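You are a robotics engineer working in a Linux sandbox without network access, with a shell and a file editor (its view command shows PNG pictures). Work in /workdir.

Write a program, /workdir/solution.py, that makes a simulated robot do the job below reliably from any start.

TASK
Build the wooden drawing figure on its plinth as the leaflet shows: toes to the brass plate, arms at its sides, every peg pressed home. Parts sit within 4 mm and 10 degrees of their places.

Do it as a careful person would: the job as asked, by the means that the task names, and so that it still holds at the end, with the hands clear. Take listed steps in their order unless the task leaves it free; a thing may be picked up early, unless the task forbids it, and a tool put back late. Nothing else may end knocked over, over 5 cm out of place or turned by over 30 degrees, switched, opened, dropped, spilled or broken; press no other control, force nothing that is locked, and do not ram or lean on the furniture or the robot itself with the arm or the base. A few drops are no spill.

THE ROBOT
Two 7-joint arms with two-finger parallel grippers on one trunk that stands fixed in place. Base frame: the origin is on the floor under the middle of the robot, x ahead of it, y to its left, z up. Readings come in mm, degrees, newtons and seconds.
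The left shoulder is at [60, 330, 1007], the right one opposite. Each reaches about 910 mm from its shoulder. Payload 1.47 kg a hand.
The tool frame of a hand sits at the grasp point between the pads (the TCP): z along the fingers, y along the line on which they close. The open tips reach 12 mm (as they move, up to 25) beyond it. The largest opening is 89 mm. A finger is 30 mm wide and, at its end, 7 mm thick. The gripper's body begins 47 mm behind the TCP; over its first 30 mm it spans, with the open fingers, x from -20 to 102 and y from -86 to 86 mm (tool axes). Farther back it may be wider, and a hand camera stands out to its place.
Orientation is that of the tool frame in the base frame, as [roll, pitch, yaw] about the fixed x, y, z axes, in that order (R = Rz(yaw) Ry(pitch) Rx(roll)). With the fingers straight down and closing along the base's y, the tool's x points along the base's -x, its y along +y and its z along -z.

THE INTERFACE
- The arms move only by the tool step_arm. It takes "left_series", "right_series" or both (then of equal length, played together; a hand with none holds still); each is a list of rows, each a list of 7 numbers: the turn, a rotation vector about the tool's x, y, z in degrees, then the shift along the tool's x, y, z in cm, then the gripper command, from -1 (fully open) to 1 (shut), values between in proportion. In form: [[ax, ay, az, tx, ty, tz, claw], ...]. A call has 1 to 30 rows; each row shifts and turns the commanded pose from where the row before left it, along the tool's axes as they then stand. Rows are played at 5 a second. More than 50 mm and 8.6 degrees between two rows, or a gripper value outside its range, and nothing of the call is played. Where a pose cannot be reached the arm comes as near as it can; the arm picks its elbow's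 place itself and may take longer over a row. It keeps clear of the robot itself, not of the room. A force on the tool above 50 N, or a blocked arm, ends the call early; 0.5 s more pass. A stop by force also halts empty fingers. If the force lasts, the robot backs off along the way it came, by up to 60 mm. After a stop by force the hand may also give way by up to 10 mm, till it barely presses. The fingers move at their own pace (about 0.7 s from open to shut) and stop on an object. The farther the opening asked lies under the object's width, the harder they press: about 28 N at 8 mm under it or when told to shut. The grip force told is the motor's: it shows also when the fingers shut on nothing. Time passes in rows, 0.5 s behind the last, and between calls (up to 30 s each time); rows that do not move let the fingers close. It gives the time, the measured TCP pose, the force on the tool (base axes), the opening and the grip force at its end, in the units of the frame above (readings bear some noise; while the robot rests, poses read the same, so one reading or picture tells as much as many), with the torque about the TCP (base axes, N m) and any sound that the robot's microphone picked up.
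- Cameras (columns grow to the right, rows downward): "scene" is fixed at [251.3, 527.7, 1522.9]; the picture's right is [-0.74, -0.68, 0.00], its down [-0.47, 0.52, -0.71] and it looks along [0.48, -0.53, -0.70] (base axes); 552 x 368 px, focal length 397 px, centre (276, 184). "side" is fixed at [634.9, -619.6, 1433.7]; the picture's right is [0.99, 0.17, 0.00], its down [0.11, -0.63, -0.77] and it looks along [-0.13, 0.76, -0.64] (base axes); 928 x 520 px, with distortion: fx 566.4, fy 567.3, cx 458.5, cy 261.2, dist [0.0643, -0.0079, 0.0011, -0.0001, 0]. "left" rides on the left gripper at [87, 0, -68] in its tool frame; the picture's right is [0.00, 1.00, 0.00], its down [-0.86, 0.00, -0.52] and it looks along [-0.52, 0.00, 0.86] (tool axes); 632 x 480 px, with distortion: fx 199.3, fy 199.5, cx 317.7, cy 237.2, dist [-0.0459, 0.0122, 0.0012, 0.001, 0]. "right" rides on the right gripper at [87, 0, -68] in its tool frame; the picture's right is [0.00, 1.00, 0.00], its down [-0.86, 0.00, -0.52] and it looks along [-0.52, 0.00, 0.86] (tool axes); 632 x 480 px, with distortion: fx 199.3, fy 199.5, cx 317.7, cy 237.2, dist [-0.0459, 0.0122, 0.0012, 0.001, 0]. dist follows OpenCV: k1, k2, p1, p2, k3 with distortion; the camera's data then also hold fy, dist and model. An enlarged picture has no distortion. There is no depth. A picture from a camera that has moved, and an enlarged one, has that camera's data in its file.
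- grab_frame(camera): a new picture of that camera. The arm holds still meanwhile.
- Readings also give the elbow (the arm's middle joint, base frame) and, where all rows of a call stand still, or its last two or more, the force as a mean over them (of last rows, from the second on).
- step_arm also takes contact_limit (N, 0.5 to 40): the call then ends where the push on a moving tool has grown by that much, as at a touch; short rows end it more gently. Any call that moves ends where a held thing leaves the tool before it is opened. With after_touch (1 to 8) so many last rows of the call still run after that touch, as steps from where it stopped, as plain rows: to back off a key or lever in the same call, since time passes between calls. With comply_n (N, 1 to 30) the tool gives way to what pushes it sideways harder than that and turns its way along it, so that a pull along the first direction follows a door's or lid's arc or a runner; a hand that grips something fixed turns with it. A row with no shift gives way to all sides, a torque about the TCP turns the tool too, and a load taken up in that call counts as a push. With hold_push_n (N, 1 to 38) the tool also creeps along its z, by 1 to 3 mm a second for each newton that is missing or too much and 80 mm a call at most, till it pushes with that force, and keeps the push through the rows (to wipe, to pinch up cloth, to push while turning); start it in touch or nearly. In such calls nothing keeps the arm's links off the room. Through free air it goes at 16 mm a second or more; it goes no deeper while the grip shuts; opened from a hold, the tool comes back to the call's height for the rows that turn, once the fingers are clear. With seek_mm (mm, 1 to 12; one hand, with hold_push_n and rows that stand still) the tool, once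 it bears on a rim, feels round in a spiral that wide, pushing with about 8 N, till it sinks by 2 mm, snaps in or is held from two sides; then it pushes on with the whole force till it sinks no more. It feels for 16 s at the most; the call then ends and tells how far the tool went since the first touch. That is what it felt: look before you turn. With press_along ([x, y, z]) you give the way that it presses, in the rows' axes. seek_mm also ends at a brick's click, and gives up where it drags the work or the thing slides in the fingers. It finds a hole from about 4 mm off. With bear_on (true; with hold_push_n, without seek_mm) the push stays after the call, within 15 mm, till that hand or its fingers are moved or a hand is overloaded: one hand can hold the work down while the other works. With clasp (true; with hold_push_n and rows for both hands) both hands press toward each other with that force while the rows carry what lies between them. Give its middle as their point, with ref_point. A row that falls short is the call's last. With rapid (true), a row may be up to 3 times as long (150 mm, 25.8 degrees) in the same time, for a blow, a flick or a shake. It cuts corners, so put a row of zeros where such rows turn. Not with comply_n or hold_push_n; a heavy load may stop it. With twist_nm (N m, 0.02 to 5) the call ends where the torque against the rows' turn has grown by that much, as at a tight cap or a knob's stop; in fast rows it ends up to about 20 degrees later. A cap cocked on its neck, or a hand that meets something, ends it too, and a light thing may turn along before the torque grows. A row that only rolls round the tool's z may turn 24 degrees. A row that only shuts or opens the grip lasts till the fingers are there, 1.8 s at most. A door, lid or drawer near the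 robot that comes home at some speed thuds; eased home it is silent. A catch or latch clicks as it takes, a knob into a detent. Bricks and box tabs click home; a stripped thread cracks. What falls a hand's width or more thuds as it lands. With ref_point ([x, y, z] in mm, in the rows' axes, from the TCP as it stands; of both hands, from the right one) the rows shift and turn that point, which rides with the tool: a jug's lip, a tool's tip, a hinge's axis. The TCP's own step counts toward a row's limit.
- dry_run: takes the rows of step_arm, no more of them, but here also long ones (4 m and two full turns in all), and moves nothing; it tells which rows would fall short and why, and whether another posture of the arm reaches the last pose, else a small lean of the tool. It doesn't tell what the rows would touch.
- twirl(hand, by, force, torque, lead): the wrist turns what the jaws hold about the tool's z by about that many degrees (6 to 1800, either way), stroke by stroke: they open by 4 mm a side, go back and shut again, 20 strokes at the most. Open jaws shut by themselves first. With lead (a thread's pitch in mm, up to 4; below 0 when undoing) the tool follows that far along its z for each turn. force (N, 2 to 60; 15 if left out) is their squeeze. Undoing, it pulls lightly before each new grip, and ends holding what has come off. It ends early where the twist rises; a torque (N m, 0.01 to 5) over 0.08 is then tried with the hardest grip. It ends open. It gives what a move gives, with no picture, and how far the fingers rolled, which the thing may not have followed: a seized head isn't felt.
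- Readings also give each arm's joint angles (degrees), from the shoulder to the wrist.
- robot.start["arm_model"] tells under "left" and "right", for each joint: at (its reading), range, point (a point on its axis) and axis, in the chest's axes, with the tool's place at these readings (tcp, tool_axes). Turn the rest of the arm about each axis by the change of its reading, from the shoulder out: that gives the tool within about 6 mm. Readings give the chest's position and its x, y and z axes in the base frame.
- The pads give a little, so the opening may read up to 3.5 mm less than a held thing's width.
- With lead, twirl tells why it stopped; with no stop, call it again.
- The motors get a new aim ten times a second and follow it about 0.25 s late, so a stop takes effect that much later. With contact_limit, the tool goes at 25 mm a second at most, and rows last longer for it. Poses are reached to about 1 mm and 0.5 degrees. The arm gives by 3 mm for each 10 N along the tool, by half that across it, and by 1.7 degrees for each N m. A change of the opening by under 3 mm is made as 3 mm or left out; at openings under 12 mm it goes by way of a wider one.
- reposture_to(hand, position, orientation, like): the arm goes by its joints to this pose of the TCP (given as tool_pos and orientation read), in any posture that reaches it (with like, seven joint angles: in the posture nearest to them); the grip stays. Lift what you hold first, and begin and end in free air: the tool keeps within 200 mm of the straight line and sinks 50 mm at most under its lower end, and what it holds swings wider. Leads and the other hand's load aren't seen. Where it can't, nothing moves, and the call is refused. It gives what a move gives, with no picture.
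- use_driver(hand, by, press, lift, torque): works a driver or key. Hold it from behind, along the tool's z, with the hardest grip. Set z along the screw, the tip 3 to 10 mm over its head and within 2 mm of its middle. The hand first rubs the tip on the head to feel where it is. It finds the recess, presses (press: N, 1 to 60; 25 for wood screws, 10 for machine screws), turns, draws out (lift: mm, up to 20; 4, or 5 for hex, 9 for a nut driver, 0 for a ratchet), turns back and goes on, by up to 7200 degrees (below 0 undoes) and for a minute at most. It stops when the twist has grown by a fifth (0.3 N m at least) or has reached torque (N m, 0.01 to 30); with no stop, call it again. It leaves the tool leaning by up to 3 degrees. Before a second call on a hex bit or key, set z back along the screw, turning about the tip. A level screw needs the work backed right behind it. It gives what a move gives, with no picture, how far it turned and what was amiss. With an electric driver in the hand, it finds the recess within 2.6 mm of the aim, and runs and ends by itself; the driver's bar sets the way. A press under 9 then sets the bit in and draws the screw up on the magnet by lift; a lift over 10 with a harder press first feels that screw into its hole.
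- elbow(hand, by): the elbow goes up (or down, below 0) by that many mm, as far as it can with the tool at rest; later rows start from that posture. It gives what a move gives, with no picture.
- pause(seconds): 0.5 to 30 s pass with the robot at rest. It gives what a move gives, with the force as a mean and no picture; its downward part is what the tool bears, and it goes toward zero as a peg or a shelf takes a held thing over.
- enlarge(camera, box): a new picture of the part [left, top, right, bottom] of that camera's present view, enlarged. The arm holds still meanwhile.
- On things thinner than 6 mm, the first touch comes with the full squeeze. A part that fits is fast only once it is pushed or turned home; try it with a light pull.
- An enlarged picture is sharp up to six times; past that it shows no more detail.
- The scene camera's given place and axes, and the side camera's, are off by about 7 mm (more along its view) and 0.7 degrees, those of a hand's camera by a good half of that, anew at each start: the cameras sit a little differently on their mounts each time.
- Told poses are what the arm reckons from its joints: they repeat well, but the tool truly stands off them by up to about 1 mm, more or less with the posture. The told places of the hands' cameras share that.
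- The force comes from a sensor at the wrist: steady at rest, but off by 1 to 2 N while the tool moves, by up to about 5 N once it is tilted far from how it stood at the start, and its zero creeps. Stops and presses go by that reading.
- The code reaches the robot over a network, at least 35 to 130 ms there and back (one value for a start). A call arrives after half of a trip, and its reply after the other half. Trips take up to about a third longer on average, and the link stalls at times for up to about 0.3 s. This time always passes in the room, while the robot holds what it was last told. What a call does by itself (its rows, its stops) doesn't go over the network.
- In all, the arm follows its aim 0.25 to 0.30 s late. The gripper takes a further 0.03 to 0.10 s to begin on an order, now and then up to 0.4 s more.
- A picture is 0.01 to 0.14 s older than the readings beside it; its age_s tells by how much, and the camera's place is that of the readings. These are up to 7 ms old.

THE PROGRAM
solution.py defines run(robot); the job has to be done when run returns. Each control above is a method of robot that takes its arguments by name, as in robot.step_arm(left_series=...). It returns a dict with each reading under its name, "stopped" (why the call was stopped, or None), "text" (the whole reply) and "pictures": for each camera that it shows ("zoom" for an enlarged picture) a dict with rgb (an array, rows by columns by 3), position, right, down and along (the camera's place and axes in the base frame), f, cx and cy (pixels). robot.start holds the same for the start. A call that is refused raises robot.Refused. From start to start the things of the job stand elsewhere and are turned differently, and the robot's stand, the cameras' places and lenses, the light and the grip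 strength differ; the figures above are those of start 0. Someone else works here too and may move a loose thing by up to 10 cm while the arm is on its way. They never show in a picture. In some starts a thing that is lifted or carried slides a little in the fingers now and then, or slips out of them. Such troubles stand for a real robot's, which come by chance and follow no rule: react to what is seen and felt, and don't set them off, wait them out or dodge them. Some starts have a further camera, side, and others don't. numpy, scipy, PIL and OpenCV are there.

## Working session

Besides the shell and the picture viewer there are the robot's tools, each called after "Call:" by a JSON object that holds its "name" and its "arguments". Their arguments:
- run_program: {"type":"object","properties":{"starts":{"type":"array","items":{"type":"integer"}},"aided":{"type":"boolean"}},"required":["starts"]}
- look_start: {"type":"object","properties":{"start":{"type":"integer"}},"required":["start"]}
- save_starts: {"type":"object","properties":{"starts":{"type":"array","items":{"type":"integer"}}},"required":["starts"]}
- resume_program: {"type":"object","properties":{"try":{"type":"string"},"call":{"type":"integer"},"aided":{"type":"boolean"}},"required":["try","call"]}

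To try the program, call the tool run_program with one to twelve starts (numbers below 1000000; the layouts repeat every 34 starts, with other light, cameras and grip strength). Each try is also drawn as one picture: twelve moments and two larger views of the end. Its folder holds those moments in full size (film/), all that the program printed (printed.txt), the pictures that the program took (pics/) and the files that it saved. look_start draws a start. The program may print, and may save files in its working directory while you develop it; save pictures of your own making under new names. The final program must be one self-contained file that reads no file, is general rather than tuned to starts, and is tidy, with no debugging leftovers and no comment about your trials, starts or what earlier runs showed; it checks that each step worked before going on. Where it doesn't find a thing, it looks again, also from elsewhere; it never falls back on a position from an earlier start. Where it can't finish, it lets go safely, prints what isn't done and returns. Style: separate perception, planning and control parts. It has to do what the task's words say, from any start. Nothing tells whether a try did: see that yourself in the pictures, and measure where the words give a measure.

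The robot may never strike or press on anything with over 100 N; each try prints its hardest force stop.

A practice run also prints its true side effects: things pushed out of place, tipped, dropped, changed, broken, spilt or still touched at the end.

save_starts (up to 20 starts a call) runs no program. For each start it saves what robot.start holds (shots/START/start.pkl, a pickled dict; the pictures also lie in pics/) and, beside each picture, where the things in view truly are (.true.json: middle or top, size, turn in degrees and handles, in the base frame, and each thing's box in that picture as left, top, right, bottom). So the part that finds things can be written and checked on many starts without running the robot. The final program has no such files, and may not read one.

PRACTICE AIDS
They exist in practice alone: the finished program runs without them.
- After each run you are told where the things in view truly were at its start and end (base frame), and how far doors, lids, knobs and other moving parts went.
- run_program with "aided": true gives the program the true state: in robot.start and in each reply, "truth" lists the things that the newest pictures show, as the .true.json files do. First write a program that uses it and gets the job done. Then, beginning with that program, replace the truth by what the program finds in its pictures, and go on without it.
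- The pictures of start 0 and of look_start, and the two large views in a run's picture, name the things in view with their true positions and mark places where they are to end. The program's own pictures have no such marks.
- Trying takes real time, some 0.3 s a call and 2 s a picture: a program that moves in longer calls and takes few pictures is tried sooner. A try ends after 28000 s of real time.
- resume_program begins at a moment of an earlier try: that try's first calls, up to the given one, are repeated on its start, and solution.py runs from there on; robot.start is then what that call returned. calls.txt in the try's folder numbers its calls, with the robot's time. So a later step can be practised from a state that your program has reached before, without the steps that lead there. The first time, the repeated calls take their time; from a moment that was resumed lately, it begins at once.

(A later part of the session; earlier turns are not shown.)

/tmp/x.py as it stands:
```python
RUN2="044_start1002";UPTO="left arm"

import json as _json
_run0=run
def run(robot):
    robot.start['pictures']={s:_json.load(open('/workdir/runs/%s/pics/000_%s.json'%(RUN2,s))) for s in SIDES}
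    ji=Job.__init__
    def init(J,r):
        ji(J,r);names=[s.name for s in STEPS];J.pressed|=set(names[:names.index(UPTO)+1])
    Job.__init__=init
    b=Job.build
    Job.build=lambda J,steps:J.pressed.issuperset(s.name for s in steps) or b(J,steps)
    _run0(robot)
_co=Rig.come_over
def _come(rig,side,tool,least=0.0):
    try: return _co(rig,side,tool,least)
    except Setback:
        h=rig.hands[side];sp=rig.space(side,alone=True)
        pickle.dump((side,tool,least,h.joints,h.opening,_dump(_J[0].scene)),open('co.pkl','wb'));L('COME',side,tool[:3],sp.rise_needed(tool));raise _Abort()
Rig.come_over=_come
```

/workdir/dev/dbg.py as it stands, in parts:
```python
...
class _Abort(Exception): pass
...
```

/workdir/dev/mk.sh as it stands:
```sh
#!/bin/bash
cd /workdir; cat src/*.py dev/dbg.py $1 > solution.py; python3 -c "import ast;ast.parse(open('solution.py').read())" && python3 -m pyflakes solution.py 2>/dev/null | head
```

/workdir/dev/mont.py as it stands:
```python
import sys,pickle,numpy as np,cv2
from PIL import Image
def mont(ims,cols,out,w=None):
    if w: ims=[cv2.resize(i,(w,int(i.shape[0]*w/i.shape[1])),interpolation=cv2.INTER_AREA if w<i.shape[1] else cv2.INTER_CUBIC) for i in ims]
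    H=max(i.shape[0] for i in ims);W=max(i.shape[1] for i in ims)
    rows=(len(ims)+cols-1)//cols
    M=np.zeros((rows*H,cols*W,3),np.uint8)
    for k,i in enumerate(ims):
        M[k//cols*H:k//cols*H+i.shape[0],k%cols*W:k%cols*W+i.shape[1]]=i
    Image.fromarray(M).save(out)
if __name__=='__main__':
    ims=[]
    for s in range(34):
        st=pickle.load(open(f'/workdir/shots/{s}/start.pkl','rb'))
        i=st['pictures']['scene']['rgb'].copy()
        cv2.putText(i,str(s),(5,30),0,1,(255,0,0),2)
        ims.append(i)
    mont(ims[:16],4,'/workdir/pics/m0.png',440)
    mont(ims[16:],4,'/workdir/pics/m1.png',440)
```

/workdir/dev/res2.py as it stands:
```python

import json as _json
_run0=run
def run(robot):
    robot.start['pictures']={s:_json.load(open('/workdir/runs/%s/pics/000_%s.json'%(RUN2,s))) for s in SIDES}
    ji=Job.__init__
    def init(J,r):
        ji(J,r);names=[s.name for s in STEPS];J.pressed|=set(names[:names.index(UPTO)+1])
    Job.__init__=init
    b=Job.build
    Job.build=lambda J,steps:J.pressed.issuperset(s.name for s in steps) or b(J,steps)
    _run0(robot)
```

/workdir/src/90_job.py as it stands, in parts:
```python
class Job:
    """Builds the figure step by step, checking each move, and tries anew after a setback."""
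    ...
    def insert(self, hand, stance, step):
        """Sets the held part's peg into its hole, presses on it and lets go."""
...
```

View /workdir/runs/044_start1012/film.png

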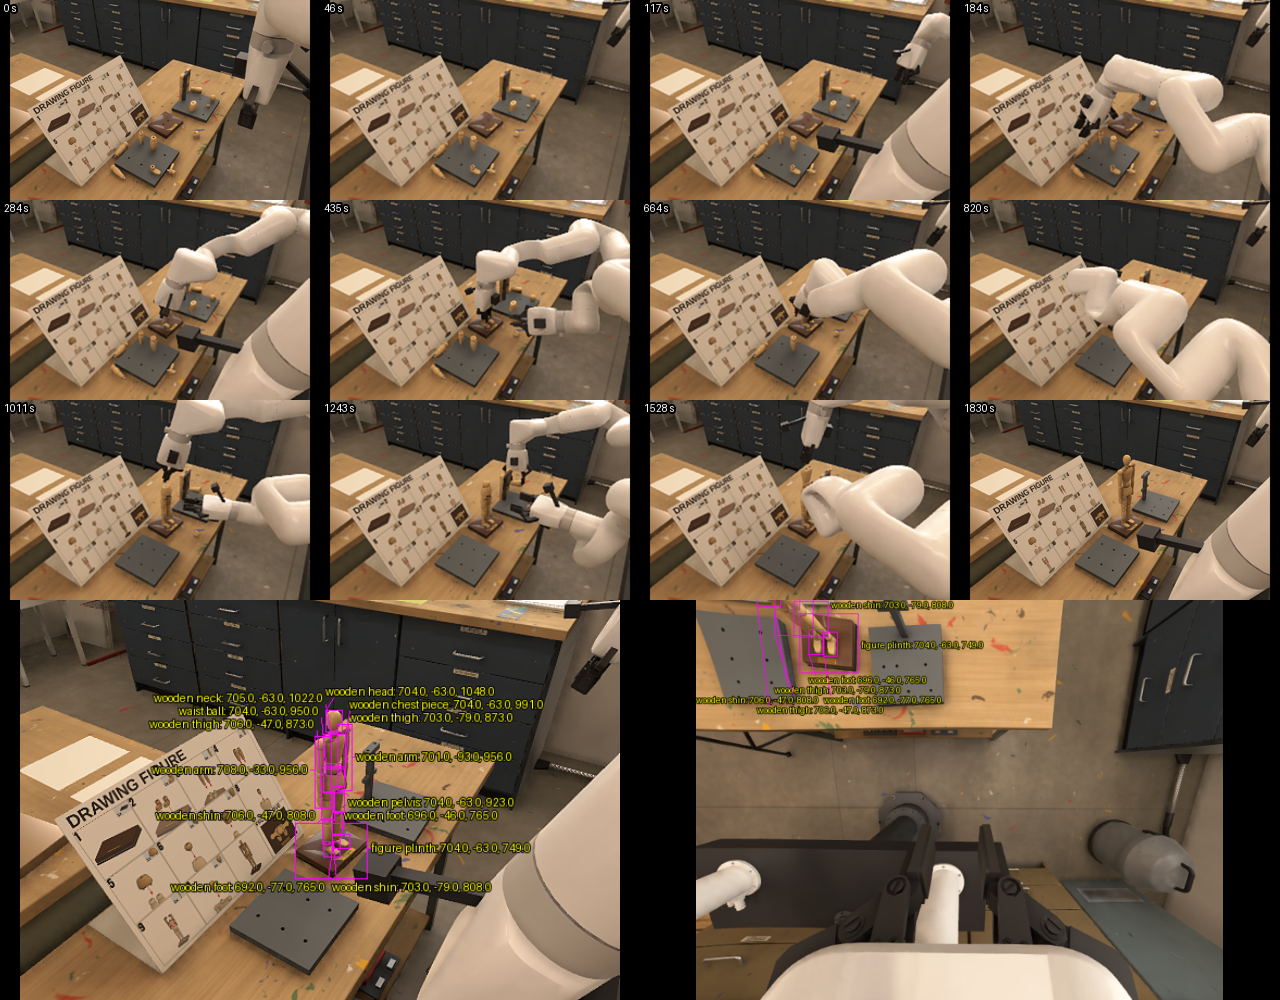

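```bash
cd /workdir; ls runs/044_start1012/pics | grep "^10[0-7].*png" | tr '\n' ' '; python3 - <<'E'
import sys,cv2,glob
sys.path.insert(0,'/workdir/dev')
from mont import mont
fs=sorted(glob.glob('/workdir/runs/044_start1012/pics/10[0-7]?_zoom.png'))
fs=fs[3:13];ims=[]
for f in fs:
    im=cv2.imread(f)[...,::-1].copy();cv2.putText(im,f.split('/')[-1][:4],(5,40),0,1.4,(0,255,255),3);ims.append(im)
mont(ims,5,'/tmp/o.png',330)
E
```

```text
1006_zoom.png 1026_zoom.png 1032_zoom.png 105_zoom.png 1062_zoom.png 1063_zoom.png 1065_zoom.png 1066_zoom.png 1071_zoom.png 
```

View /tmp/o.png

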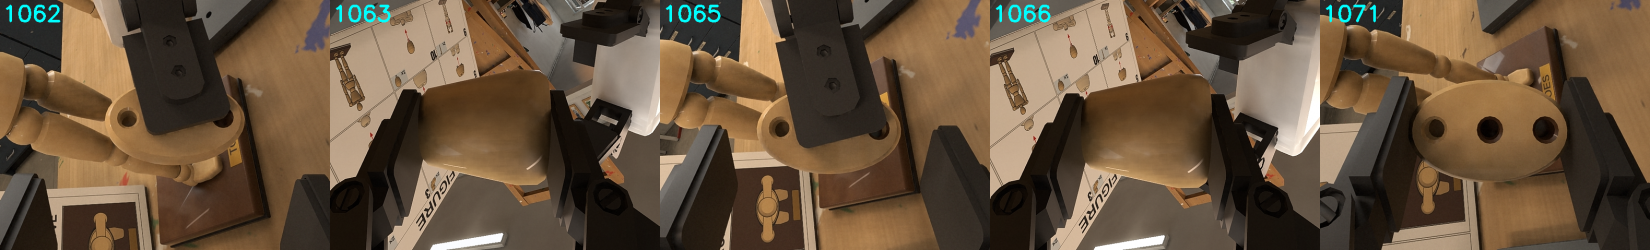

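```bash
cd /workdir; python3 - <<'E'
import sys,cv2,glob
sys.path.insert(0,'/workdir/dev')
from mont import mont
fs=[f for f in sorted(glob.glob('/workdir/runs/044_start1012/pics/1???_zoom.png')) if 1075<int(f.split('/')[-1][:4])<1145]
fs=fs[:3]+fs[3:6]+fs[-4:];ims=[]
for f in fs:
    im=cv2.imread(f)[...,::-1].copy();cv2.putText(im,f.split('/')[-1][:4],(5,40),0,1.4,(0,255,255),3);ims.append(im)
mont(ims,5,'/tmp/o.png',330)
E
```

```text
(no output)
```

View /tmp/o.png

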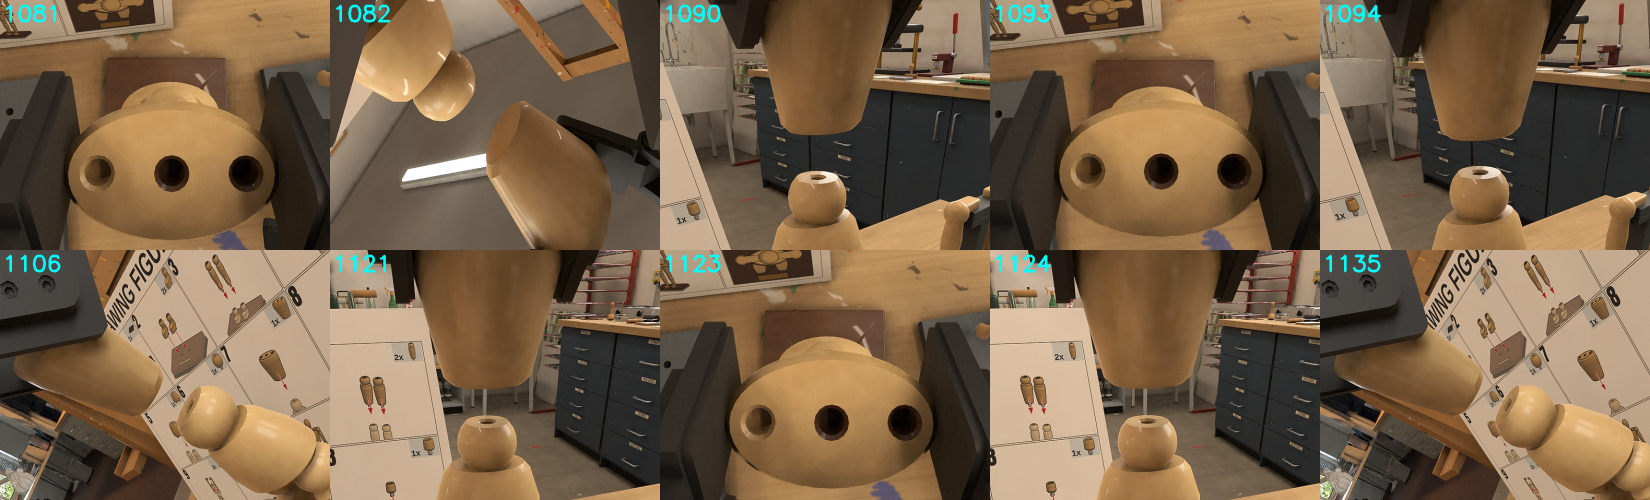

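```bash
cd /workdir; (echo 'RUN2="044_start1012";UPTO="waist ball"'; cat dev/res2.py; cat <<'E'
_ins=Job.insert
def _insert(J,*a):
    try: _ins(J,*a)
    finally: raise _Abort()
Job.insert=_insert
E
) > /tmp/x.py; dev/mk.sh /tmp/x.py; sed -n 958,966p runs/044_start1012/calls.txt | tr '\n' ';'
```

```text
958 1221.5 s step_arm;959 1222.9 s step_arm;960 1223.9 s step_arm;961 1225.0 s reposture_to;962 1226.2 s reposture_to;963 1227.3 s reposture_to;964 1228.4 s reposture_to;965 1229.5 s reposture_to;966 1230.3 s step_arm;
```

Call:
{"name": "resume_program", "arguments": {"try": "044_start1012", "call": 966, "aided": true}}

```text
start 1012: the program ran to its end; ended at 1456 s after 177 calls; force stops 0; side effects: none; picture: runs/046_start1012/film.png
truly, at the start (base frame, mm): figure plinth middle [705.0, -63.0, 749.0], turned -97.0 degrees; wooden pelvis middle [650.0, -211.0, 770.0], turned -89.0 degrees; wooden arm middle [716.0, -220.0, 840.0], turned 91.0 degrees; wooden arm middle [717.0, -279.0, 840.0], turned -89.0 degrees; wooden foot middle [606.0, 170.0, 764.0], turned -90.0 degrees; wooden shin middle [716.0, 235.0, 749.0], turned 98.0 degrees; wooden thigh middle [773.0, 153.0, 752.0], turned 3.0 degrees; wooden foot middle [567.0, 123.0, 749.0], turned 150.0 degrees; wooden shin middle [720.0, 90.0, 785.0], turned -90.0 degrees; wooden thigh middle [665.0, 90.0, 786.0], turned -90.0 degrees; waist ball middle [564.0, -75.0, 751.0], turned -6.0 degrees; wooden chest piece middle [699.0, -348.0, 764.0], turned -60.0 degrees; wooden neck middle [593.0, -252.0, 760.0], turned -89.0 degrees; wooden head middle [594.0, -307.0, 771.0], turned -89.0 degrees; trunk board middle [651.0, -251.0, 821.0], turned -89.0 degrees
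truly, at the end (base frame, mm): figure plinth middle [704.0, -63.0, 749.0], turned -97.0 degrees; wooden pelvis middle [704.0, -63.0, 923.0], turned 83.0 degrees; wooden arm middle [714.0, -219.0, 840.0], turned 92.0 degrees; wooden arm middle [716.0, -278.0, 840.0], turned -89.0 degrees; wooden foot middle [696.0, -46.0, 765.0], turned -97.0 degrees; wooden shin middle [703.0, -79.0, 808.0], turned 173.0 degrees; wooden thigh middle [703.0, -79.0, 873.0], turned 34.0 degrees; wooden foot middle [692.0, -77.0, 765.0], turned -97.0 degrees; wooden shin middle [706.0, -47.0, 808.0], turned -96.0 degrees; wooden thigh middle [706.0, -47.0, 873.0], turned -97.0 degrees; waist ball middle [704.0, -63.0, 950.0], turned 0.0 degrees; wooden chest piece middle [704.0, -63.0, 991.0], turned 84.0 degrees; wooden neck middle [591.0, -252.0, 760.0], turned -88.0 degrees; wooden head middle [593.0, -308.0, 771.0], turned -88.0 degrees; leg board middle [665.0, 129.0, 748.0], turned -90.0 degrees; figure leaflet middle [882.0, 130.0, 873.0], turned -90.0 degrees
ABORT
```

```bash
cd /workdir; cat runs/046_start1012/log.txt | cut -c1-150 | grep -v "STATE\|match" | head -30
```

```text
1341 surveyed cpu 14 missing [] plinth [704.2 -63. ] -97.1 leaflet [883. 130.] -90
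1341 PLAN chest lean 81 [ 704. -353.  757.] right MOVE cost 2.54 w 57.86 open 73.86 tilt 0 cpu 5
1354 recheck chest 0.94 [-1.8  0.1  0.1] [-0.9 -0.1 -0. ] v 12
1361 creep right [ 0.4  0.  -0.2] F [-0.3  0.   0.2] 
1363 shut right 57.60
1366 LAY
1374 creep right [0.3 0.4 3.7] F [ 0.1 -0.3  1.2] STOP
1394 PLAN chest lean 82 [ 648. -410.  755.] right direct cost 5.72 w 55.20 open 71.20 tilt 11 cpu 1
1404 recheck chest 0.89 [-0.7 -1.4  0.1] [ 1.1  0.2 -0. ] v 15
1408 creep right [-0.6  0.  -0.3] F [-0.1  0.2 -0.1] 
1410 shut right 54.70
1413 held chest 0.97 [ 0.4 -0.2 -0. ] [ 0.3 -0.8 -0.4] v [16] cpu 0
1413 placing ('right', 1.5, array([ 1. , -0.1, -0.3]))
1424 creep right [-0.1  0.1  0. ] F [ 0.2 -0.4  0.8] 
1439 held chest 0.89 [ 0.6  1.  -0. ] [ 0.9  0.7 -1.1] v [17, 18, 19] cpu 0
1439 figure [-0.5  3.   0.8] 0.82 0.82 0.92 dev [-0.1  0.4  0.8] v [17, 18, 19] eyes [(171, 2), (81, 14), (119, 27)]
1441 creep right [-0.2 -0.4 -0.2] F [-0.2 -0.2  0.4] 
1444 creep right [-0.1 -0.1  0.2] F [-0.1 -0.5  0. ] 
1444 seated chest 0.90 [0.1 0.3 0.3] [0.6 0.1 0.9] v [20, 21]
1452    ! step_arm heard: snap 
1453 press 18 3.8:-0 3.5:2 3.4:5 3.3:9 3.3:13 3.3:15 2.0:18* 2.2:1 lat 0.4 off [-0.3 -0.4]
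1456 real 702 cpu 26
```

```bash
cd /workdir; dev/mk.sh; cat > dev/sb.sh <<'E'
#!/bin/bash
# setbacks of a batch with a few lines before each
for d in /workdir/runs/$1_start*; do grep -q ">> [a-z]" $d/log.txt && { echo "== $(basename $d)"; grep -v STATE $d/log.txt | grep -B${2:-3} ">> [a-z]" | cut -c1-${3:-140} | head -${4:-16}; }; done
E
chmod +x dev/sb.sh
```

```text
(no output)
```

Call:
{"name": "run_program", "arguments": {"starts": [1013,1014,1015,1016,1017,1018,1019,1020,1021,1022,1023,1024], "aided": true}}

```text
start 1013: the program ran to its end; ended at 1398 s after 1130 calls; force stops 0; side effects: none; picture: runs/047_start1013/film.png
truly, at the start (base frame, mm): figure plinth middle [660.0, 23.0, 749.0], turned -83.0 degrees; wooden pelvis middle [615.0, -110.0, 770.0], turned -90.0 degrees; wooden arm middle [681.0, -120.0, 840.0], turned 90.0 degrees; wooden arm middle [681.0, -180.0, 840.0], turned -90.0 degrees; wooden foot middle [628.0, 327.0, 749.0], turned 18.0 degrees; wooden shin middle [615.0, 250.0, 785.0], turned -90.0 degrees; wooden thigh middle [670.0, 250.0, 786.0], turned -90.0 degrees; wooden foot middle [537.0, 223.0, 764.0], turned 68.0 degrees; wooden shin middle [670.0, 170.0, 785.0], turned -90.0 degrees; wooden thigh middle [615.0, 170.0, 786.0], turned -90.0 degrees; waist ball middle [557.0, -95.0, 763.0], turned -90.0 degrees; wooden chest piece middle [658.0, -260.0, 754.0], turned -80.0 degrees; wooden neck middle [522.0, -152.0, 751.0], turned -110.0 degrees; wooden head middle [557.0, -205.0, 771.0], turned -90.0 degrees; leg board middle [615.0, 210.0, 748.0], turned -90.0 degrees; trunk board middle [615.0, -150.0, 821.0], turned -90.0 degrees
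truly, at the end (base frame, mm): figure plinth middle [659.0, 23.0, 749.0], turned -83.0 degrees; wooden pelvis middle [659.0, 23.0, 923.0], turned 97.0 degrees; wooden arm middle [656.0, 52.0, 956.0], turned 96.0 degrees; wooden arm middle [663.0, -7.0, 956.0], turned -83.0 degrees; wooden foot middle [647.0, 37.0, 765.0], turned -83.0 degrees; wooden shin middle [661.0, 7.0, 808.0], turned -113.0 degrees; wooden thigh middle [657.0, 38.0, 873.0], turned -113.0 degrees; wooden foot middle [650.0, 5.0, 765.0], turned -84.0 degrees; wooden shin middle [657.0, 38.0, 808.0], turned -112.0 degrees; wooden thigh middle [661.0, 7.0, 873.0], turned -112.0 degrees; waist ball middle [659.0, 23.0, 950.0], turned -129.0 degrees; wooden chest piece middle [659.0, 23.0, 991.0], turned -83.0 degrees; wooden neck middle [659.0, 23.0, 1022.0], turned -112.0 degrees; wooden head middle [659.0, 22.0, 1048.0], turned -72.0 degrees
The figure is built.

start 1014: the program ran to its end; ended at 1522 s after 1175 calls; force stops 0; side effects: none; picture: runs/047_start1014/film.png
truly, at the start (base frame, mm): figure plinth middle [543.0, 47.0, 749.0], turned 161.0 degrees; wooden pelvis middle [578.0, -106.0, 770.0], turned -91.0 degrees; wooden arm middle [644.0, -118.0, 840.0], turned 89.0 degrees; wooden arm middle [642.0, -177.0, 840.0], turned -91.0 degrees; wooden foot middle [597.0, 330.0, 749.0], turned -146.0 degrees; wooden shin middle [565.0, 270.0, 785.0], turned -90.0 degrees; wooden thigh middle [677.0, 281.0, 767.0], turned 78.0 degrees; wooden foot middle [463.0, 171.0, 749.0], turned 152.0 degrees; wooden shin middle [620.0, 190.0, 785.0], turned -90.0 degrees; wooden thigh middle [565.0, 190.0, 786.0], turned -90.0 degrees; waist ball middle [481.0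, -95.0, 755.0], turned 164.0 degrees; wooden chest piece middle [621.0, -251.0, 763.0], turned -162.0 degrees; wooden neck middle [519.0, -145.0, 760.0], turned -91.0 degrees; wooden head middle [518.0, -200.0, 771.0], turned -91.0 degrees; trunk board middle [577.0, -146.0, 821.0], turned -91.0 degrees; leg board middle [565.0, 230.0, 748.0], turned -90.0 degrees
truly, at the end (base frame, mm): figure plinth middle [543.0, 47.0, 749.0], turned 161.0 degrees; wooden pelvis middle [543.0, 47.0, 923.0], turned -19.0 degrees; wooden arm middle [571.0, 38.0, 956.0], turned -19.0 degrees; wooden arm middle [514.0, 57.0, 956.0], turned 162.0 degrees; wooden foot middle [531.0, 63.0, 765.0], turned 162.0 degrees; wooden shin middle [558.0, 42.0, 808.0], turned -109.0 degrees; wooden thigh middle [528.0, 52.0, 873.0], turned 82.0 degrees; wooden foot middle [561.0, 52.0, 765.0], turned 161.0 degrees; wooden shin middle [528.0, 52.0, 808.0], turned -50.0 degrees; wooden thigh middle [558.0, 42.0, 873.0], turned -109.0 degrees; waist ball middle [543.0, 47.0, 950.0], turned 171.0 degrees; wooden chest piece middle [543.0, 47.0, 991.0], turned 161.0 degrees; wooden neck middle [543.0, 47.0, 1022.0], turned -48.0 degrees; wooden head middle [543.0, 47.0, 1048.0], turned -62.0 degrees; leg board middle [565.0, 230.0, 748.0], turned -90.0 degrees
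The figure is built.

start 1015: the program ran to its end; ended at 1548 s after 1220 calls; force stops 0; side effects: none; picture: runs/047_start1015/film.png
truly, at the start (base frame, mm): figure plinth middle [605.0, -6.0, 749.0], turned -88.0 degrees; wooden pelvis middle [542.0, -156.0, 770.0], turned -87.0 degrees; wooden arm middle [608.0, -164.0, 840.0], turned 93.0 degrees; wooden arm middle [611.0, -222.0, 840.0], turned -87.0 degrees; wooden foot middle [487.0, 138.0, 764.0], turned 102.0 degrees; wooden shin middle [565.0, 220.0, 785.0], turned -90.0 degrees; wooden thigh middle [620.0, 220.0, 786.0], turned -90.0 degrees; wooden foot middle [489.0, 80.0, 750.0], turned -100.0 degrees; wooden shin middle [620.0, 140.0, 785.0], turned -90.0 degrees; wooden thigh middle [560.0, 280.0, 752.0], turned 66.0 degrees; waist ball middle [483.0, -144.0, 763.0], turned -87.0 degrees; wooden chest piece middle [546.0, -241.0, 784.0], turned -87.0 degrees; wooden neck middle [486.0, -199.0, 760.0], turned -87.0 degrees; wooden head middle [489.0, -254.0, 771.0], turned -87.0 degrees; leg board middle [565.0, 180.0, 748.0], turned -90.0 degrees; trunk board middle [544.0, -196.0, 821.0], turned -87.0 degrees
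truly, at the end (base frame, mm): figure plinth middle [605.0, -7.0, 749.0], turned -88.0 degrees; wooden pelvis middle [605.0, -7.0, 923.0], turned 92.0 degrees; wooden arm middle [604.0, 23.0, 956.0], turned 92.0 degrees; wooden arm middle [606.0, -37.0, 956.0], turned -88.0 degrees; wooden foot middle [595.0, -23.0, 765.0], turned -89.0 degrees; wooden shin middle [606.0, -23.0, 808.0], turned -118.0 degrees; wooden thigh middle [605.0, -23.0, 873.0], turned -119.0 degrees; wooden foot middle [594.0, 9.0, 765.0], turned -89.0 degrees; wooden shin middle [605.0, 9.0, 808.0], turned -178.0 degrees; wooden thigh middle [605.0, 9.0, 873.0], turned -43.0 degrees; waist ball middle [605.0, -7.0, 950.0], turned 122.0 degrees; wooden chest piece middle [605.0, -7.0, 991.0], turned -88.0 degrees; wooden neck middle [605.0, -7.0, 1022.0], turned -132.0 degrees; wooden head middle [605.0, -7.0, 1048.0], turned -132.0 degrees; trunk board middle [544.0, -196.0, 821.0], turned -87.0 degrees
arm: the right arm was held up: stopped (right hand): the held thing left the tool; the commanded pose is now the measured one
The figure is built.

start 1016: the program ran to its end; ended at 1644 s after 1235 calls; force stops 0; side effects: none; picture: runs/047_start1016/film.png
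truly, at the start (base frame, mm): figure plinth middle [599.0, 56.0, 749.0], turned -89.0 degrees; wooden pelvis middle [573.0, -105.0, 770.0], turned -90.0 degrees; wooden arm middle [639.0, -116.0, 840.0], turned 90.0 degrees; wooden arm middle [638.0, -175.0, 840.0], turned -90.0 degrees; wooden foot middle [506.0, 270.0, 764.0], turned -90.0 degrees; wooden shin middle [565.0, 270.0, 785.0], turned -90.0 degrees; wooden thigh middle [668.0, 258.0, 752.0], turned -21.0 degrees; wooden foot middle [499.0, 340.0, 749.0], turned -33.0 degrees; wooden shin middle [620.0, 190.0, 785.0], turned -90.0 degrees; wooden thigh middle [565.0, 190.0, 786.0], turned -90.0 degrees; waist ball middle [515.0, -89.0, 763.0], turned -90.0 degrees; wooden chest piece middle [616.0, -254.0, 754.0], turned 82.0 degrees; wooden neck middle [468.0, -134.0, 747.0], turned -90.0 degrees; wooden head middle [514.0, -199.0, 771.0], turned -90.0 degrees; leg board middle [565.0, 230.0, 748.0], turned -90.0 degrees; trunk board middle [573.0, -145.0, 821.0], turned -90.0 degrees
truly, at the end (base frame, mm): figure plinth middle [599.0, 56.0, 749.0], turned -89.0 degrees; wooden pelvis middle [599.0, 56.0, 923.0], turned -89.0 degrees; wooden arm middle [598.0, 86.0, 956.0], turned 92.0 degrees; wooden arm middle [599.0, 27.0, 956.0], turned -89.0 degrees; wooden foot middle [588.0, 40.0, 765.0], turned -89.0 degrees; wooden shin middle [599.0, 40.0, 808.0], turned -119.0 degrees; wooden thigh middle [599.0, 72.0, 873.0], turned 164.0 degrees; wooden foot middle [588.0, 72.0, 765.0], turned -90.0 degrees; wooden shin middle [599.0, 72.0, 808.0], turned -104.0 degrees; wooden thigh middle [599.0, 40.0, 873.0], turned -104.0 degrees; waist ball middle [599.0, 56.0, 950.0], turned 61.0 degrees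; wooden chest piece middle [599.0, 56.0, 991.0], turned 91.0 degrees; wooden neck middle [599.0, 56.0, 1022.0], turned -80.0 degrees; wooden head middle [599.0, 56.0, 1048.0], turned -76.0 degrees; trunk board middle [573.0, -145.0, 821.0], turned -90.0 degrees; leg board middle [565.0, 230.0, 748.0], turned -90.0 degrees
thigh: the left arm was held up: stopped (left hand): the held thing left the tool; the commanded pose is now the measured one
while parking: the left arm found no free way
The figure is built.

start 1017: the program ran to its end; ended at 1638 s after 1275 calls; force stops 0; side effects: none; picture: runs/047_start1017/film.png
truly, at the start (base frame, mm): figure plinth middle [707.0, -84.0, 749.0], turned -87.0 degrees; wooden pelvis middle [665.0, -210.0, 770.0], turned -90.0 degrees; wooden arm middle [731.0, -220.0, 840.0], turned 90.0 degrees; wooden arm middle [731.0, -280.0, 840.0], turned -90.0 degrees; wooden foot middle [558.0, 86.0, 749.0], turned 124.0 degrees; wooden shin middle [662.0, 212.0, 766.0], turned -19.0 degrees; wooden thigh middle [720.0, 170.0, 786.0], turned -90.0 degrees; wooden foot middle [619.0, 227.0, 750.0], turned 118.0 degrees; wooden shin middle [720.0, 90.0, 785.0], turned -90.0 degrees; wooden thigh middle [550.0, 152.0, 752.0], turned 164.0 degrees; waist ball middle [607.0, -195.0, 763.0], turned -90.0 degrees; wooden chest piece middle [665.0, -295.0, 784.0], turned -90.0 degrees; wooden neck middle [561.0, -261.0, 747.0], turned 170.0 degrees; wooden head middle [607.0, -305.0, 771.0], turned -90.0 degrees; trunk board middle [665.0, -250.0, 821.0], turned -90.0 degrees
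truly, at the end (base frame, mm): figure plinth middle [707.0, -84.0, 749.0], turned -87.0 degrees; wooden pelvis middle [707.0, -84.0, 923.0], turned 93.0 degrees; wooden arm middle [705.0, -54.0, 956.0], turned 94.0 degrees; wooden arm middle [709.0, -114.0, 956.0], turned -87.0 degrees; wooden foot middle [697.0, -101.0, 765.0], turned -87.0 degrees; wooden shin middle [706.0, -68.0, 808.0], turned -60.0 degrees; wooden thigh middle [708.0, -100.0, 873.0], turned -117.0 degrees; wooden foot middle [696.0, -69.0, 765.0], turned -86.0 degrees; wooden shin middle [708.0, -100.0, 808.0], turned -102.0 degrees; wooden thigh middle [706.0, -68.0, 873.0], turned 113.0 degrees; waist ball middle [707.0, -84.0, 950.0], turned -132.0 degrees; wooden chest piece middle [707.0, -84.0, 991.0], turned -86.0 degrees; wooden neck middle [707.0, -84.0, 1022.0], turned 154.0 degrees; wooden head middle [707.0, -84.0, 1048.0], turned -73.0 degrees
foot: it does not show in the fingers
The figure is built.

start 1018: the program ran to its end; ended at 1270 s after 1056 calls; force stops 0; side effects: none; picture: runs/047_start1018/film.png
truly, at the start (base frame, mm): figure plinth middle [617.0, 2.0, 749.0], turned 9.0 degrees; wooden pelvis middle [613.0, -162.0, 770.0], turned -87.0 degrees; wooden arm middle [679.0, -169.0, 840.0], turned 93.0 degrees; wooden arm middle [682.0, -228.0, 840.0], turned -87.0 degrees; wooden foot middle [556.0, 220.0, 764.0], turned -90.0 degrees; wooden shin middle [513.0, 268.0, 749.0], turned 145.0 degrees; wooden thigh middle [670.0, 220.0, 786.0], turned -90.0 degrees; wooden foot middle [556.0, 140.0, 764.0], turned -90.0 degrees; wooden shin middle [670.0, 140.0, 785.0], turned -90.0 degrees; wooden thigh middle [615.0, 140.0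, 786.0], turned -90.0 degrees; waist ball middle [514.0, -137.0, 751.0], turned -162.0 degrees; wooden chest piece middle [731.0, -271.0, 761.0], turned -77.0 degrees; wooden neck middle [557.0, -205.0, 760.0], turned -87.0 degrees; wooden head middle [560.0, -260.0, 771.0], turned -87.0 degrees; trunk board middle [615.0, -202.0, 821.0], turned -87.0 degrees
truly, at the end (base frame, mm): figure plinth middle [617.0, 3.0, 749.0], turned 9.0 degrees; wooden pelvis middle [617.0, 3.0, 923.0], turned 9.0 degrees; wooden arm middle [647.0, 7.0, 956.0], turned 9.0 degrees; wooden arm middle [588.0, -2.0, 956.0], turned -170.0 degrees; wooden foot middle [635.0, -6.0, 765.0], turned 8.0 degrees; wooden shin middle [601.0, 0.0, 808.0], turned 115.0 degrees; wooden thigh middle [601.0, 0.0, 873.0], turned -36.0 degrees; wooden foot middle [603.0, -11.0, 765.0], turned 7.0 degrees; wooden shin middle [633.0, 5.0, 808.0], turned -111.0 degrees; wooden thigh middle [633.0, 5.0, 873.0], turned -112.0 degrees; waist ball middle [617.0, 3.0, 950.0], turned -11.0 degrees; wooden chest piece middle [617.0, 3.0, 991.0], turned -172.0 degrees; wooden neck middle [617.0, 2.0, 1022.0], turned -65.0 degrees; wooden head middle [617.0, 2.0, 1048.0], turned -74.0 degrees
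The figure is built.

start 1019: the program ran to its end; ended at 1582 s after 1282 calls; force stops 0; side effects: none; picture: runs/047_start1019/film.png
truly, at the start (base frame, mm): figure plinth middle [659.0, 34.0, 749.0], turned -86.0 degrees; wooden pelvis middle [624.0, -112.0, 770.0], turned -86.0 degrees; wooden arm middle [691.0, -119.0, 840.0], turned 94.0 degrees; wooden arm middle [694.0, -178.0, 840.0], turned -86.0 degrees; wooden foot middle [510.0, 306.0, 749.0], turned -74.0 degrees; wooden shin middle [607.0, 271.0, 785.0], turned -93.0 degrees; wooden thigh middle [662.0, 268.0, 786.0], turned -93.0 degrees; wooden foot middle [544.0, 194.0, 764.0], turned -93.0 degrees; wooden shin middle [517.0, 136.0, 749.0], turned -143.0 degrees; wooden thigh middle [603.0, 191.0, 786.0], turned -93.0 degrees; waist ball middle [590.0, -56.0, 752.0], turned 48.0 degrees; wooden chest piece middle [663.0, -251.0, 765.0], turned 10.0 degrees; wooden neck middle [569.0, -156.0, 760.0], turned -86.0 degrees; wooden head middle [572.0, -211.0, 771.0], turned -86.0 degrees; leg board middle [605.0, 231.0, 748.0], turned -93.0 degrees; trunk board middle [627.0, -152.0, 821.0], turned -86.0 degrees
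truly, at the end (base frame, mm): figure plinth middle [658.0, 34.0, 749.0], turned -86.0 degrees; wooden pelvis middle [658.0, 34.0, 923.0], turned -85.0 degrees; wooden arm middle [656.0, 63.0, 956.0], turned 94.0 degrees; wooden arm middle [661.0, 4.0, 956.0], turned -85.0 degrees; wooden foot middle [646.0, 49.0, 765.0], turned -86.0 degrees; wooden shin middle [660.0, 18.0, 808.0], turned -116.0 degrees; wooden thigh middle [657.0, 50.0, 873.0], turned 170.0 degrees; wooden foot middle [649.0, 17.0, 765.0], turned -85.0 degrees; wooden shin middle [657.0, 50.0, 808.0], turned 108.0 degrees; wooden thigh middle [660.0, 18.0, 873.0], turned -101.0 degrees; waist ball middle [658.0, 34.0, 950.0], turned 8.0 degrees; wooden chest piece middle [658.0, 34.0, 991.0], turned 95.0 degrees; wooden neck middle [658.0, 34.0, 1022.0], turned -69.0 degrees; wooden head middle [658.0, 33.0, 1048.0], turned -72.0 degrees
arm: it met something over its place
The figure is built.

start 1020: the program ran to its end; ended at 1498 s after 1211 calls; force stops 0; side effects: none; picture: runs/047_start1020/film.png
truly, at the start (base frame, mm): figure plinth middle [665.0, 15.0, 749.0], turned -86.0 degrees; wooden pelvis middle [628.0, -139.0, 770.0], turned -90.0 degrees; wooden arm middle [694.0, -149.0, 840.0], turned 90.0 degrees; wooden arm middle [695.0, -208.0, 840.0], turned -90.0 degrees; wooden foot middle [556.0, 220.0, 764.0], turned -90.0 degrees; wooden shin middle [518.0, 261.0, 749.0], turned 146.0 degrees; wooden thigh middle [670.0, 220.0, 786.0], turned -90.0 degrees; wooden foot middle [553.0, 82.0, 749.0], turned 21.0 degrees; wooden shin middle [670.0, 140.0, 785.0], turned -90.0 degrees; wooden thigh middle [679.0, 283.0, 752.0], turned 53.0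 degrees; waist ball middle [601.0, -33.0, 751.0], turned 106.0 degrees; wooden chest piece middle [629.0, -224.0, 784.0], turned -90.0 degrees; wooden neck middle [571.0, -179.0, 760.0], turned -90.0 degrees; wooden head middle [571.0, -234.0, 771.0], turned -90.0 degrees; trunk board middle [629.0, -179.0, 821.0], turned -90.0 degrees; leg board middle [615.0, 180.0, 748.0], turned -90.0 degrees
truly, at the end (base frame, mm): figure plinth middle [665.0, 15.0, 749.0], turned -86.0 degrees; wooden pelvis middle [665.0, 15.0, 923.0], turned 94.0 degrees; wooden arm middle [663.0, 45.0, 956.0], turned 94.0 degrees; wooden arm middle [667.0, -15.0, 956.0], turned -85.0 degrees; wooden foot middle [655.0, -2.0, 765.0], turned -86.0 degrees; wooden shin middle [664.0, 31.0, 808.0], turned 149.0 degrees; wooden thigh middle [666.0, -1.0, 873.0], turned -101.0 degrees; wooden foot middle [653.0, 30.0, 765.0], turned -86.0 degrees; wooden shin middle [666.0, -1.0, 808.0], turned -101.0 degrees; wooden thigh middle [664.0, 31.0, 873.0], turned -53.0 degrees; waist ball middle [665.0, 15.0, 950.0], turned -15.0 degrees; wooden chest piece middle [665.0, 15.0, 991.0], turned -86.0 degrees; wooden neck middle [665.0, 15.0, 1022.0], turned -13.0 degrees; wooden head middle [665.0, 15.0, 1048.0], turned -80.0 degrees
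thigh: the left hand was held up: stopped in row 3 (left hand): the held thing left the tool; the commanded pose is now the measured one
The figure is built.

start 1021: the program ran to its end; ended at 1195 s after 962 calls; force stops 0; side effects: none; picture: runs/047_start1021/film.png
truly, at the start (base frame, mm): figure plinth middle [621.0, -47.0, 749.0], turned 27.0 degrees; wooden pelvis middle [603.0, -204.0, 770.0], turned -83.0 degrees; wooden arm middle [670.0, -206.0, 840.0], turned 97.0 degrees; wooden arm middle [677.0, -265.0, 840.0], turned -83.0 degrees; wooden foot middle [556.0, 170.0, 764.0], turned -90.0 degrees; wooden shin middle [539.0, 251.0, 749.0], turned 175.0 degrees; wooden thigh middle [670.0, 170.0, 786.0], turned -90.0 degrees; wooden foot middle [556.0, 90.0, 764.0], turned -90.0 degrees; wooden shin middle [600.0, 230.0, 749.0], turned 55.0 degrees; wooden thigh middle [692.0, 242.0, 752.0], turned -120.0 degrees; waist ball middle [544.0, -89.0, 751.0], turned -89.0 degrees; wooden chest piece middle [701.0, -332.0, 765.0], turned 41.0 degrees; wooden neck middle [550.0, -251.0, 760.0], turned -83.0 degrees; wooden head middle [558.0, -306.0, 771.0], turned -83.0 degrees; trunk board middle [608.0, -244.0, 821.0], turned -83.0 degrees
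truly, at the end (base frame, mm): figure plinth middle [621.0, -47.0, 749.0], turned 26.0 degrees; wooden pelvis middle [621.0, -47.0, 923.0], turned 26.0 degrees; wooden arm middle [594.0, -60.0, 956.0], turned -152.0 degrees; wooden arm middle [648.0, -34.0, 956.0], turned 25.0 degrees; wooden foot middle [611.0, -64.0, 765.0], turned 26.0 degrees; wooden shin middle [635.0, -40.0, 808.0], turned -2.0 degrees; wooden thigh middle [635.0, -40.0, 873.0], turned -108.0 degrees; wooden foot middle [640.0, -49.0, 765.0], turned 27.0 degrees; wooden shin middle [607.0, -54.0, 808.0], turned 147.0 degrees; wooden thigh middle [607.0, -54.0, 873.0], turned 161.0 degrees; waist ball middle [621.0, -47.0, 950.0], turned 57.0 degrees; wooden chest piece middle [621.0, -47.0, 991.0], turned -154.0 degrees; wooden neck middle [621.0, -47.0, 1022.0], turned 115.0 degrees; wooden head middle [621.0, -46.0, 1048.0], turned -77.0 degrees
The figure is built.

start 1022: the program ran to its end; ended at 1429 s after 1101 calls; force stops 0; side effects: none; picture: runs/047_start1022/film.png
truly, at the start (base frame, mm): figure plinth middle [589.0, -20.0, 749.0], turned -103.0 degrees; wooden pelvis middle [567.0, -171.0, 770.0], turned -89.0 degrees; wooden arm middle [634.0, -180.0, 840.0], turned 91.0 degrees; wooden arm middle [635.0, -239.0, 840.0], turned -89.0 degrees; wooden foot middle [480.0, 89.0, 749.0], turned -8.0 degrees; wooden shin middle [611.0, 289.0, 749.0], turned 81.0 degrees; wooden thigh middle [620.0, 220.0, 786.0], turned -90.0 degrees; wooden foot middle [506.0, 140.0, 764.0], turned -90.0 degrees; wooden shin middle [620.0, 140.0, 785.0], turned -90.0 degrees; wooden thigh middle [525.0, 281.0, 752.0], turned 57.0 degrees; waist ball middle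 [509.0, -157.0, 763.0], turned -89.0 degrees; wooden chest piece middle [692.0, -300.0, 754.0], turned -35.0 degrees; wooden neck middle [510.0, -212.0, 760.0], turned -89.0 degrees; wooden head middle [512.0, -267.0, 771.0], turned -89.0 degrees; leg board middle [565.0, 180.0, 748.0], turned -90.0 degrees; trunk board middle [568.0, -211.0, 821.0], turned -89.0 degrees
truly, at the end (base frame, mm): figure plinth middle [588.0, -20.0, 749.0], turned -103.0 degrees; wooden pelvis middle [589.0, -21.0, 923.0], turned 77.0 degrees; wooden arm middle [595.0, 8.0, 956.0], turned 77.0 degrees; wooden arm middle [582.0, -50.0, 956.0], turned -102.0 degrees; wooden foot middle [574.0, -34.0, 765.0], turned -103.0 degrees; wooden shin middle [585.0, -36.0, 808.0], turned 32.0 degrees; wooden thigh middle [592.0, -5.0, 873.0], turned -118.0 degrees; wooden foot middle [582.0, -2.0, 765.0], turned -103.0 degrees; wooden shin middle [592.0, -5.0, 808.0], turned -118.0 degrees; wooden thigh middle [585.0, -36.0, 873.0], turned -110.0 degrees; waist ball middle [589.0, -21.0, 950.0], turned 149.0 degrees; wooden chest piece middle [589.0, -21.0, 991.0], turned 78.0 degrees; wooden neck middle [589.0, -21.0, 1022.0], turned 152.0 degrees; wooden head middle [589.0, -20.0, 1048.0], turned -85.0 degrees; trunk board middle [568.0, -211.0, 821.0], turned -89.0 degrees
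The figure is built.

start 1023: the program ran to its end; ended at 1569 s after 1253 calls; force stops 0; side effects: none; picture: runs/047_start1023/film.png
truly, at the start (base frame, mm): figure plinth middle [603.0, 95.0, 749.0], turned 86.0 degrees; wooden pelvis middle [592.0, -55.0, 770.0], turned -74.0 degrees; wooden arm middle [658.0, -46.0, 840.0], turned 106.0 degrees; wooden arm middle [675.0, -103.0, 840.0], turned -74.0 degrees; wooden foot middle [556.0, 320.0, 764.0], turned -90.0 degrees; wooden shin middle [510.0, 358.0, 749.0], turned 166.0 degrees; wooden thigh middle [670.0, 320.0, 786.0], turned -90.0 degrees; wooden foot middle [697.0, 381.0, 749.0], turned 40.0 degrees; wooden shin middle [520.0, 194.0, 749.0], turned -155.0 degrees; wooden thigh middle [615.0, 240.0, 786.0], turned -90.0 degrees; waist ball middle [532.0, -56.0, 763.0], turned -74.0 degrees; wooden chest piece middle [616.0, -136.0, 784.0], turned -74.0 degrees; wooden neck middle [547.0, -109.0, 760.0], turned -74.0 degrees; wooden head middle [563.0, -162.0, 771.0], turned -74.0 degrees; trunk board middle [603.0, -93.0, 821.0], turned -74.0 degrees; leg board middle [615.0, 280.0, 748.0], turned -90.0 degrees
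truly, at the end (base frame, mm): figure plinth middle [603.0, 95.0, 749.0], turned 86.0 degrees; wooden pelvis middle [603.0, 95.0, 923.0], turned -95.0 degrees; wooden arm middle [606.0, 125.0, 956.0], turned 85.0 degrees; wooden arm middle [601.0, 66.0, 956.0], turned -94.0 degrees; wooden foot middle [615.0, 110.0, 765.0], turned 86.0 degrees; wooden shin middle [602.0, 79.0, 808.0], turned 161.0 degrees; wooden thigh middle [602.0, 79.0, 873.0], turned 146.0 degrees; wooden foot middle [613.0, 79.0, 765.0], turned 87.0 degrees; wooden shin middle [605.0, 111.0, 808.0], turned 27.0 degrees; wooden thigh middle [604.0, 111.0, 873.0], turned -109.0 degrees; waist ball middle [603.0, 95.0, 950.0], turned -49.0 degrees; wooden chest piece middle [603.0, 95.0, 991.0], turned -96.0 degrees; wooden neck middle [603.0, 95.0, 1022.0], turned 54.0 degrees; wooden head middle [603.0, 96.0, 1048.0], turned -47.0 degrees; leg board middle [609.0, 277.0, 748.0], turned -89.0 degrees
foot: the fingers did not take it as planned
The figure is built.

start 1024: the program ran to its end; ended at 1482 s after 1187 calls; force stops 0; side effects: none; picture: runs/047_start1024/film.png
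truly, at the start (base frame, mm): figure plinth middle [595.0, -59.0, 749.0], turned -102.0 degrees; wooden pelvis middle [564.0, -212.0, 770.0], turned -87.0 degrees; wooden arm middle [630.0, -219.0, 840.0], turned 93.0 degrees; wooden arm middle [633.0, -278.0, 840.0], turned -87.0 degrees; wooden foot middle [502.0, 174.0, 764.0], turned -89.0 degrees; wooden shin middle [561.0, 175.0, 785.0], turned -89.0 degrees; wooden thigh middle [616.0, 176.0, 786.0], turned -89.0 degrees; wooden foot middle [458.0, 213.0, 749.0], turned 126.0 degrees; wooden shin middle [459.0, 70.0, 749.0], turned -167.0 degrees; wooden thigh middle [620.0, 239.0, 752.0], turned 81.0 degrees; waist ball middle [453.0, -202.0, 755.0], turned -136.0 degrees; wooden chest piece middle [657.0, -366.0, 754.0], turned 115.0 degrees; wooden neck middle [508.0, -254.0, 760.0], turned -87.0 degrees; wooden head middle [510.0, -309.0, 771.0], turned -87.0 degrees; trunk board middle [566.0, -252.0, 821.0], turned -87.0 degrees; leg board middle [562.0, 135.0, 748.0], turned -89.0 degrees
truly, at the end (base frame, mm): figure plinth middle [595.0, -59.0, 749.0], turned -102.0 degrees; wooden pelvis middle [595.0, -59.0, 923.0], turned 78.0 degrees; wooden arm middle [589.0, -88.0, 956.0], turned -100.0 degrees; wooden arm middle [601.0, -30.0, 956.0], turned 80.0 degrees; wooden foot middle [588.0, -41.0, 765.0], turned -102.0 degrees; wooden shin middle [599.0, -43.0, 808.0], turned -117.0 degrees; wooden thigh middle [599.0, -43.0, 873.0], turned -117.0 degrees; wooden foot middle [581.0, -72.0, 765.0], turned -102.0 degrees; wooden shin middle [592.0, -75.0, 808.0], turned 34.0 degrees; wooden thigh middle [592.0, -75.0, 873.0], turned 79.0 degrees; waist ball middle [595.0, -59.0, 950.0], turned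 -116.0 degrees; wooden chest piece middle [595.0, -59.0, 991.0], turned 78.0 degrees; wooden neck middle [595.0, -59.0, 1022.0], turned -41.0 degrees; wooden head middle [596.0, -58.0, 1048.0], turned -113.0 degrees; trunk board middle [566.0, -252.0, 821.0], turned -87.0 degrees
The figure is built.
```

```bash
cd /workdir; ls; wc -l src/*.py; cat dev/sb.sh; cat dev/mk.sh
```

```text
dev
final
pics
runs
shots
solution.py
src
start0
   102 src/00_head.py
   133 src/10_shapes.py
   105 src/20_kit.py
   174 src/30_robot.py
   104 src/40_view.py
   186 src/42_fit.py
   236 src/44_search.py
   297 src/46_scene.py
   158 src/60_space.py
   466 src/70_grips.py
   172 src/80_hand.py
   126 src/85_rig.py
   465 src/90_job.py
  2724 total
#!/bin/bash
# setbacks of a batch with a few lines before each
for d in /workdir/runs/$1_start*; do grep -q ">> [a-z]" $d/log.txt && { echo "== $(basename $d)"; grep -v STATE $d/log.txt | grep -B${2:-3} ">> [a-z]" | cut -c1-${3:-140} | head -${4:-16}; }; done
#!/bin/bash
cd /workdir; cat src/*.py dev/dbg.py $1 > solution.py; python3 -c "import ast;ast.parse(open('solution.py').read())" && python3 -m pyflakes solution.py 2>/dev/null | head
```

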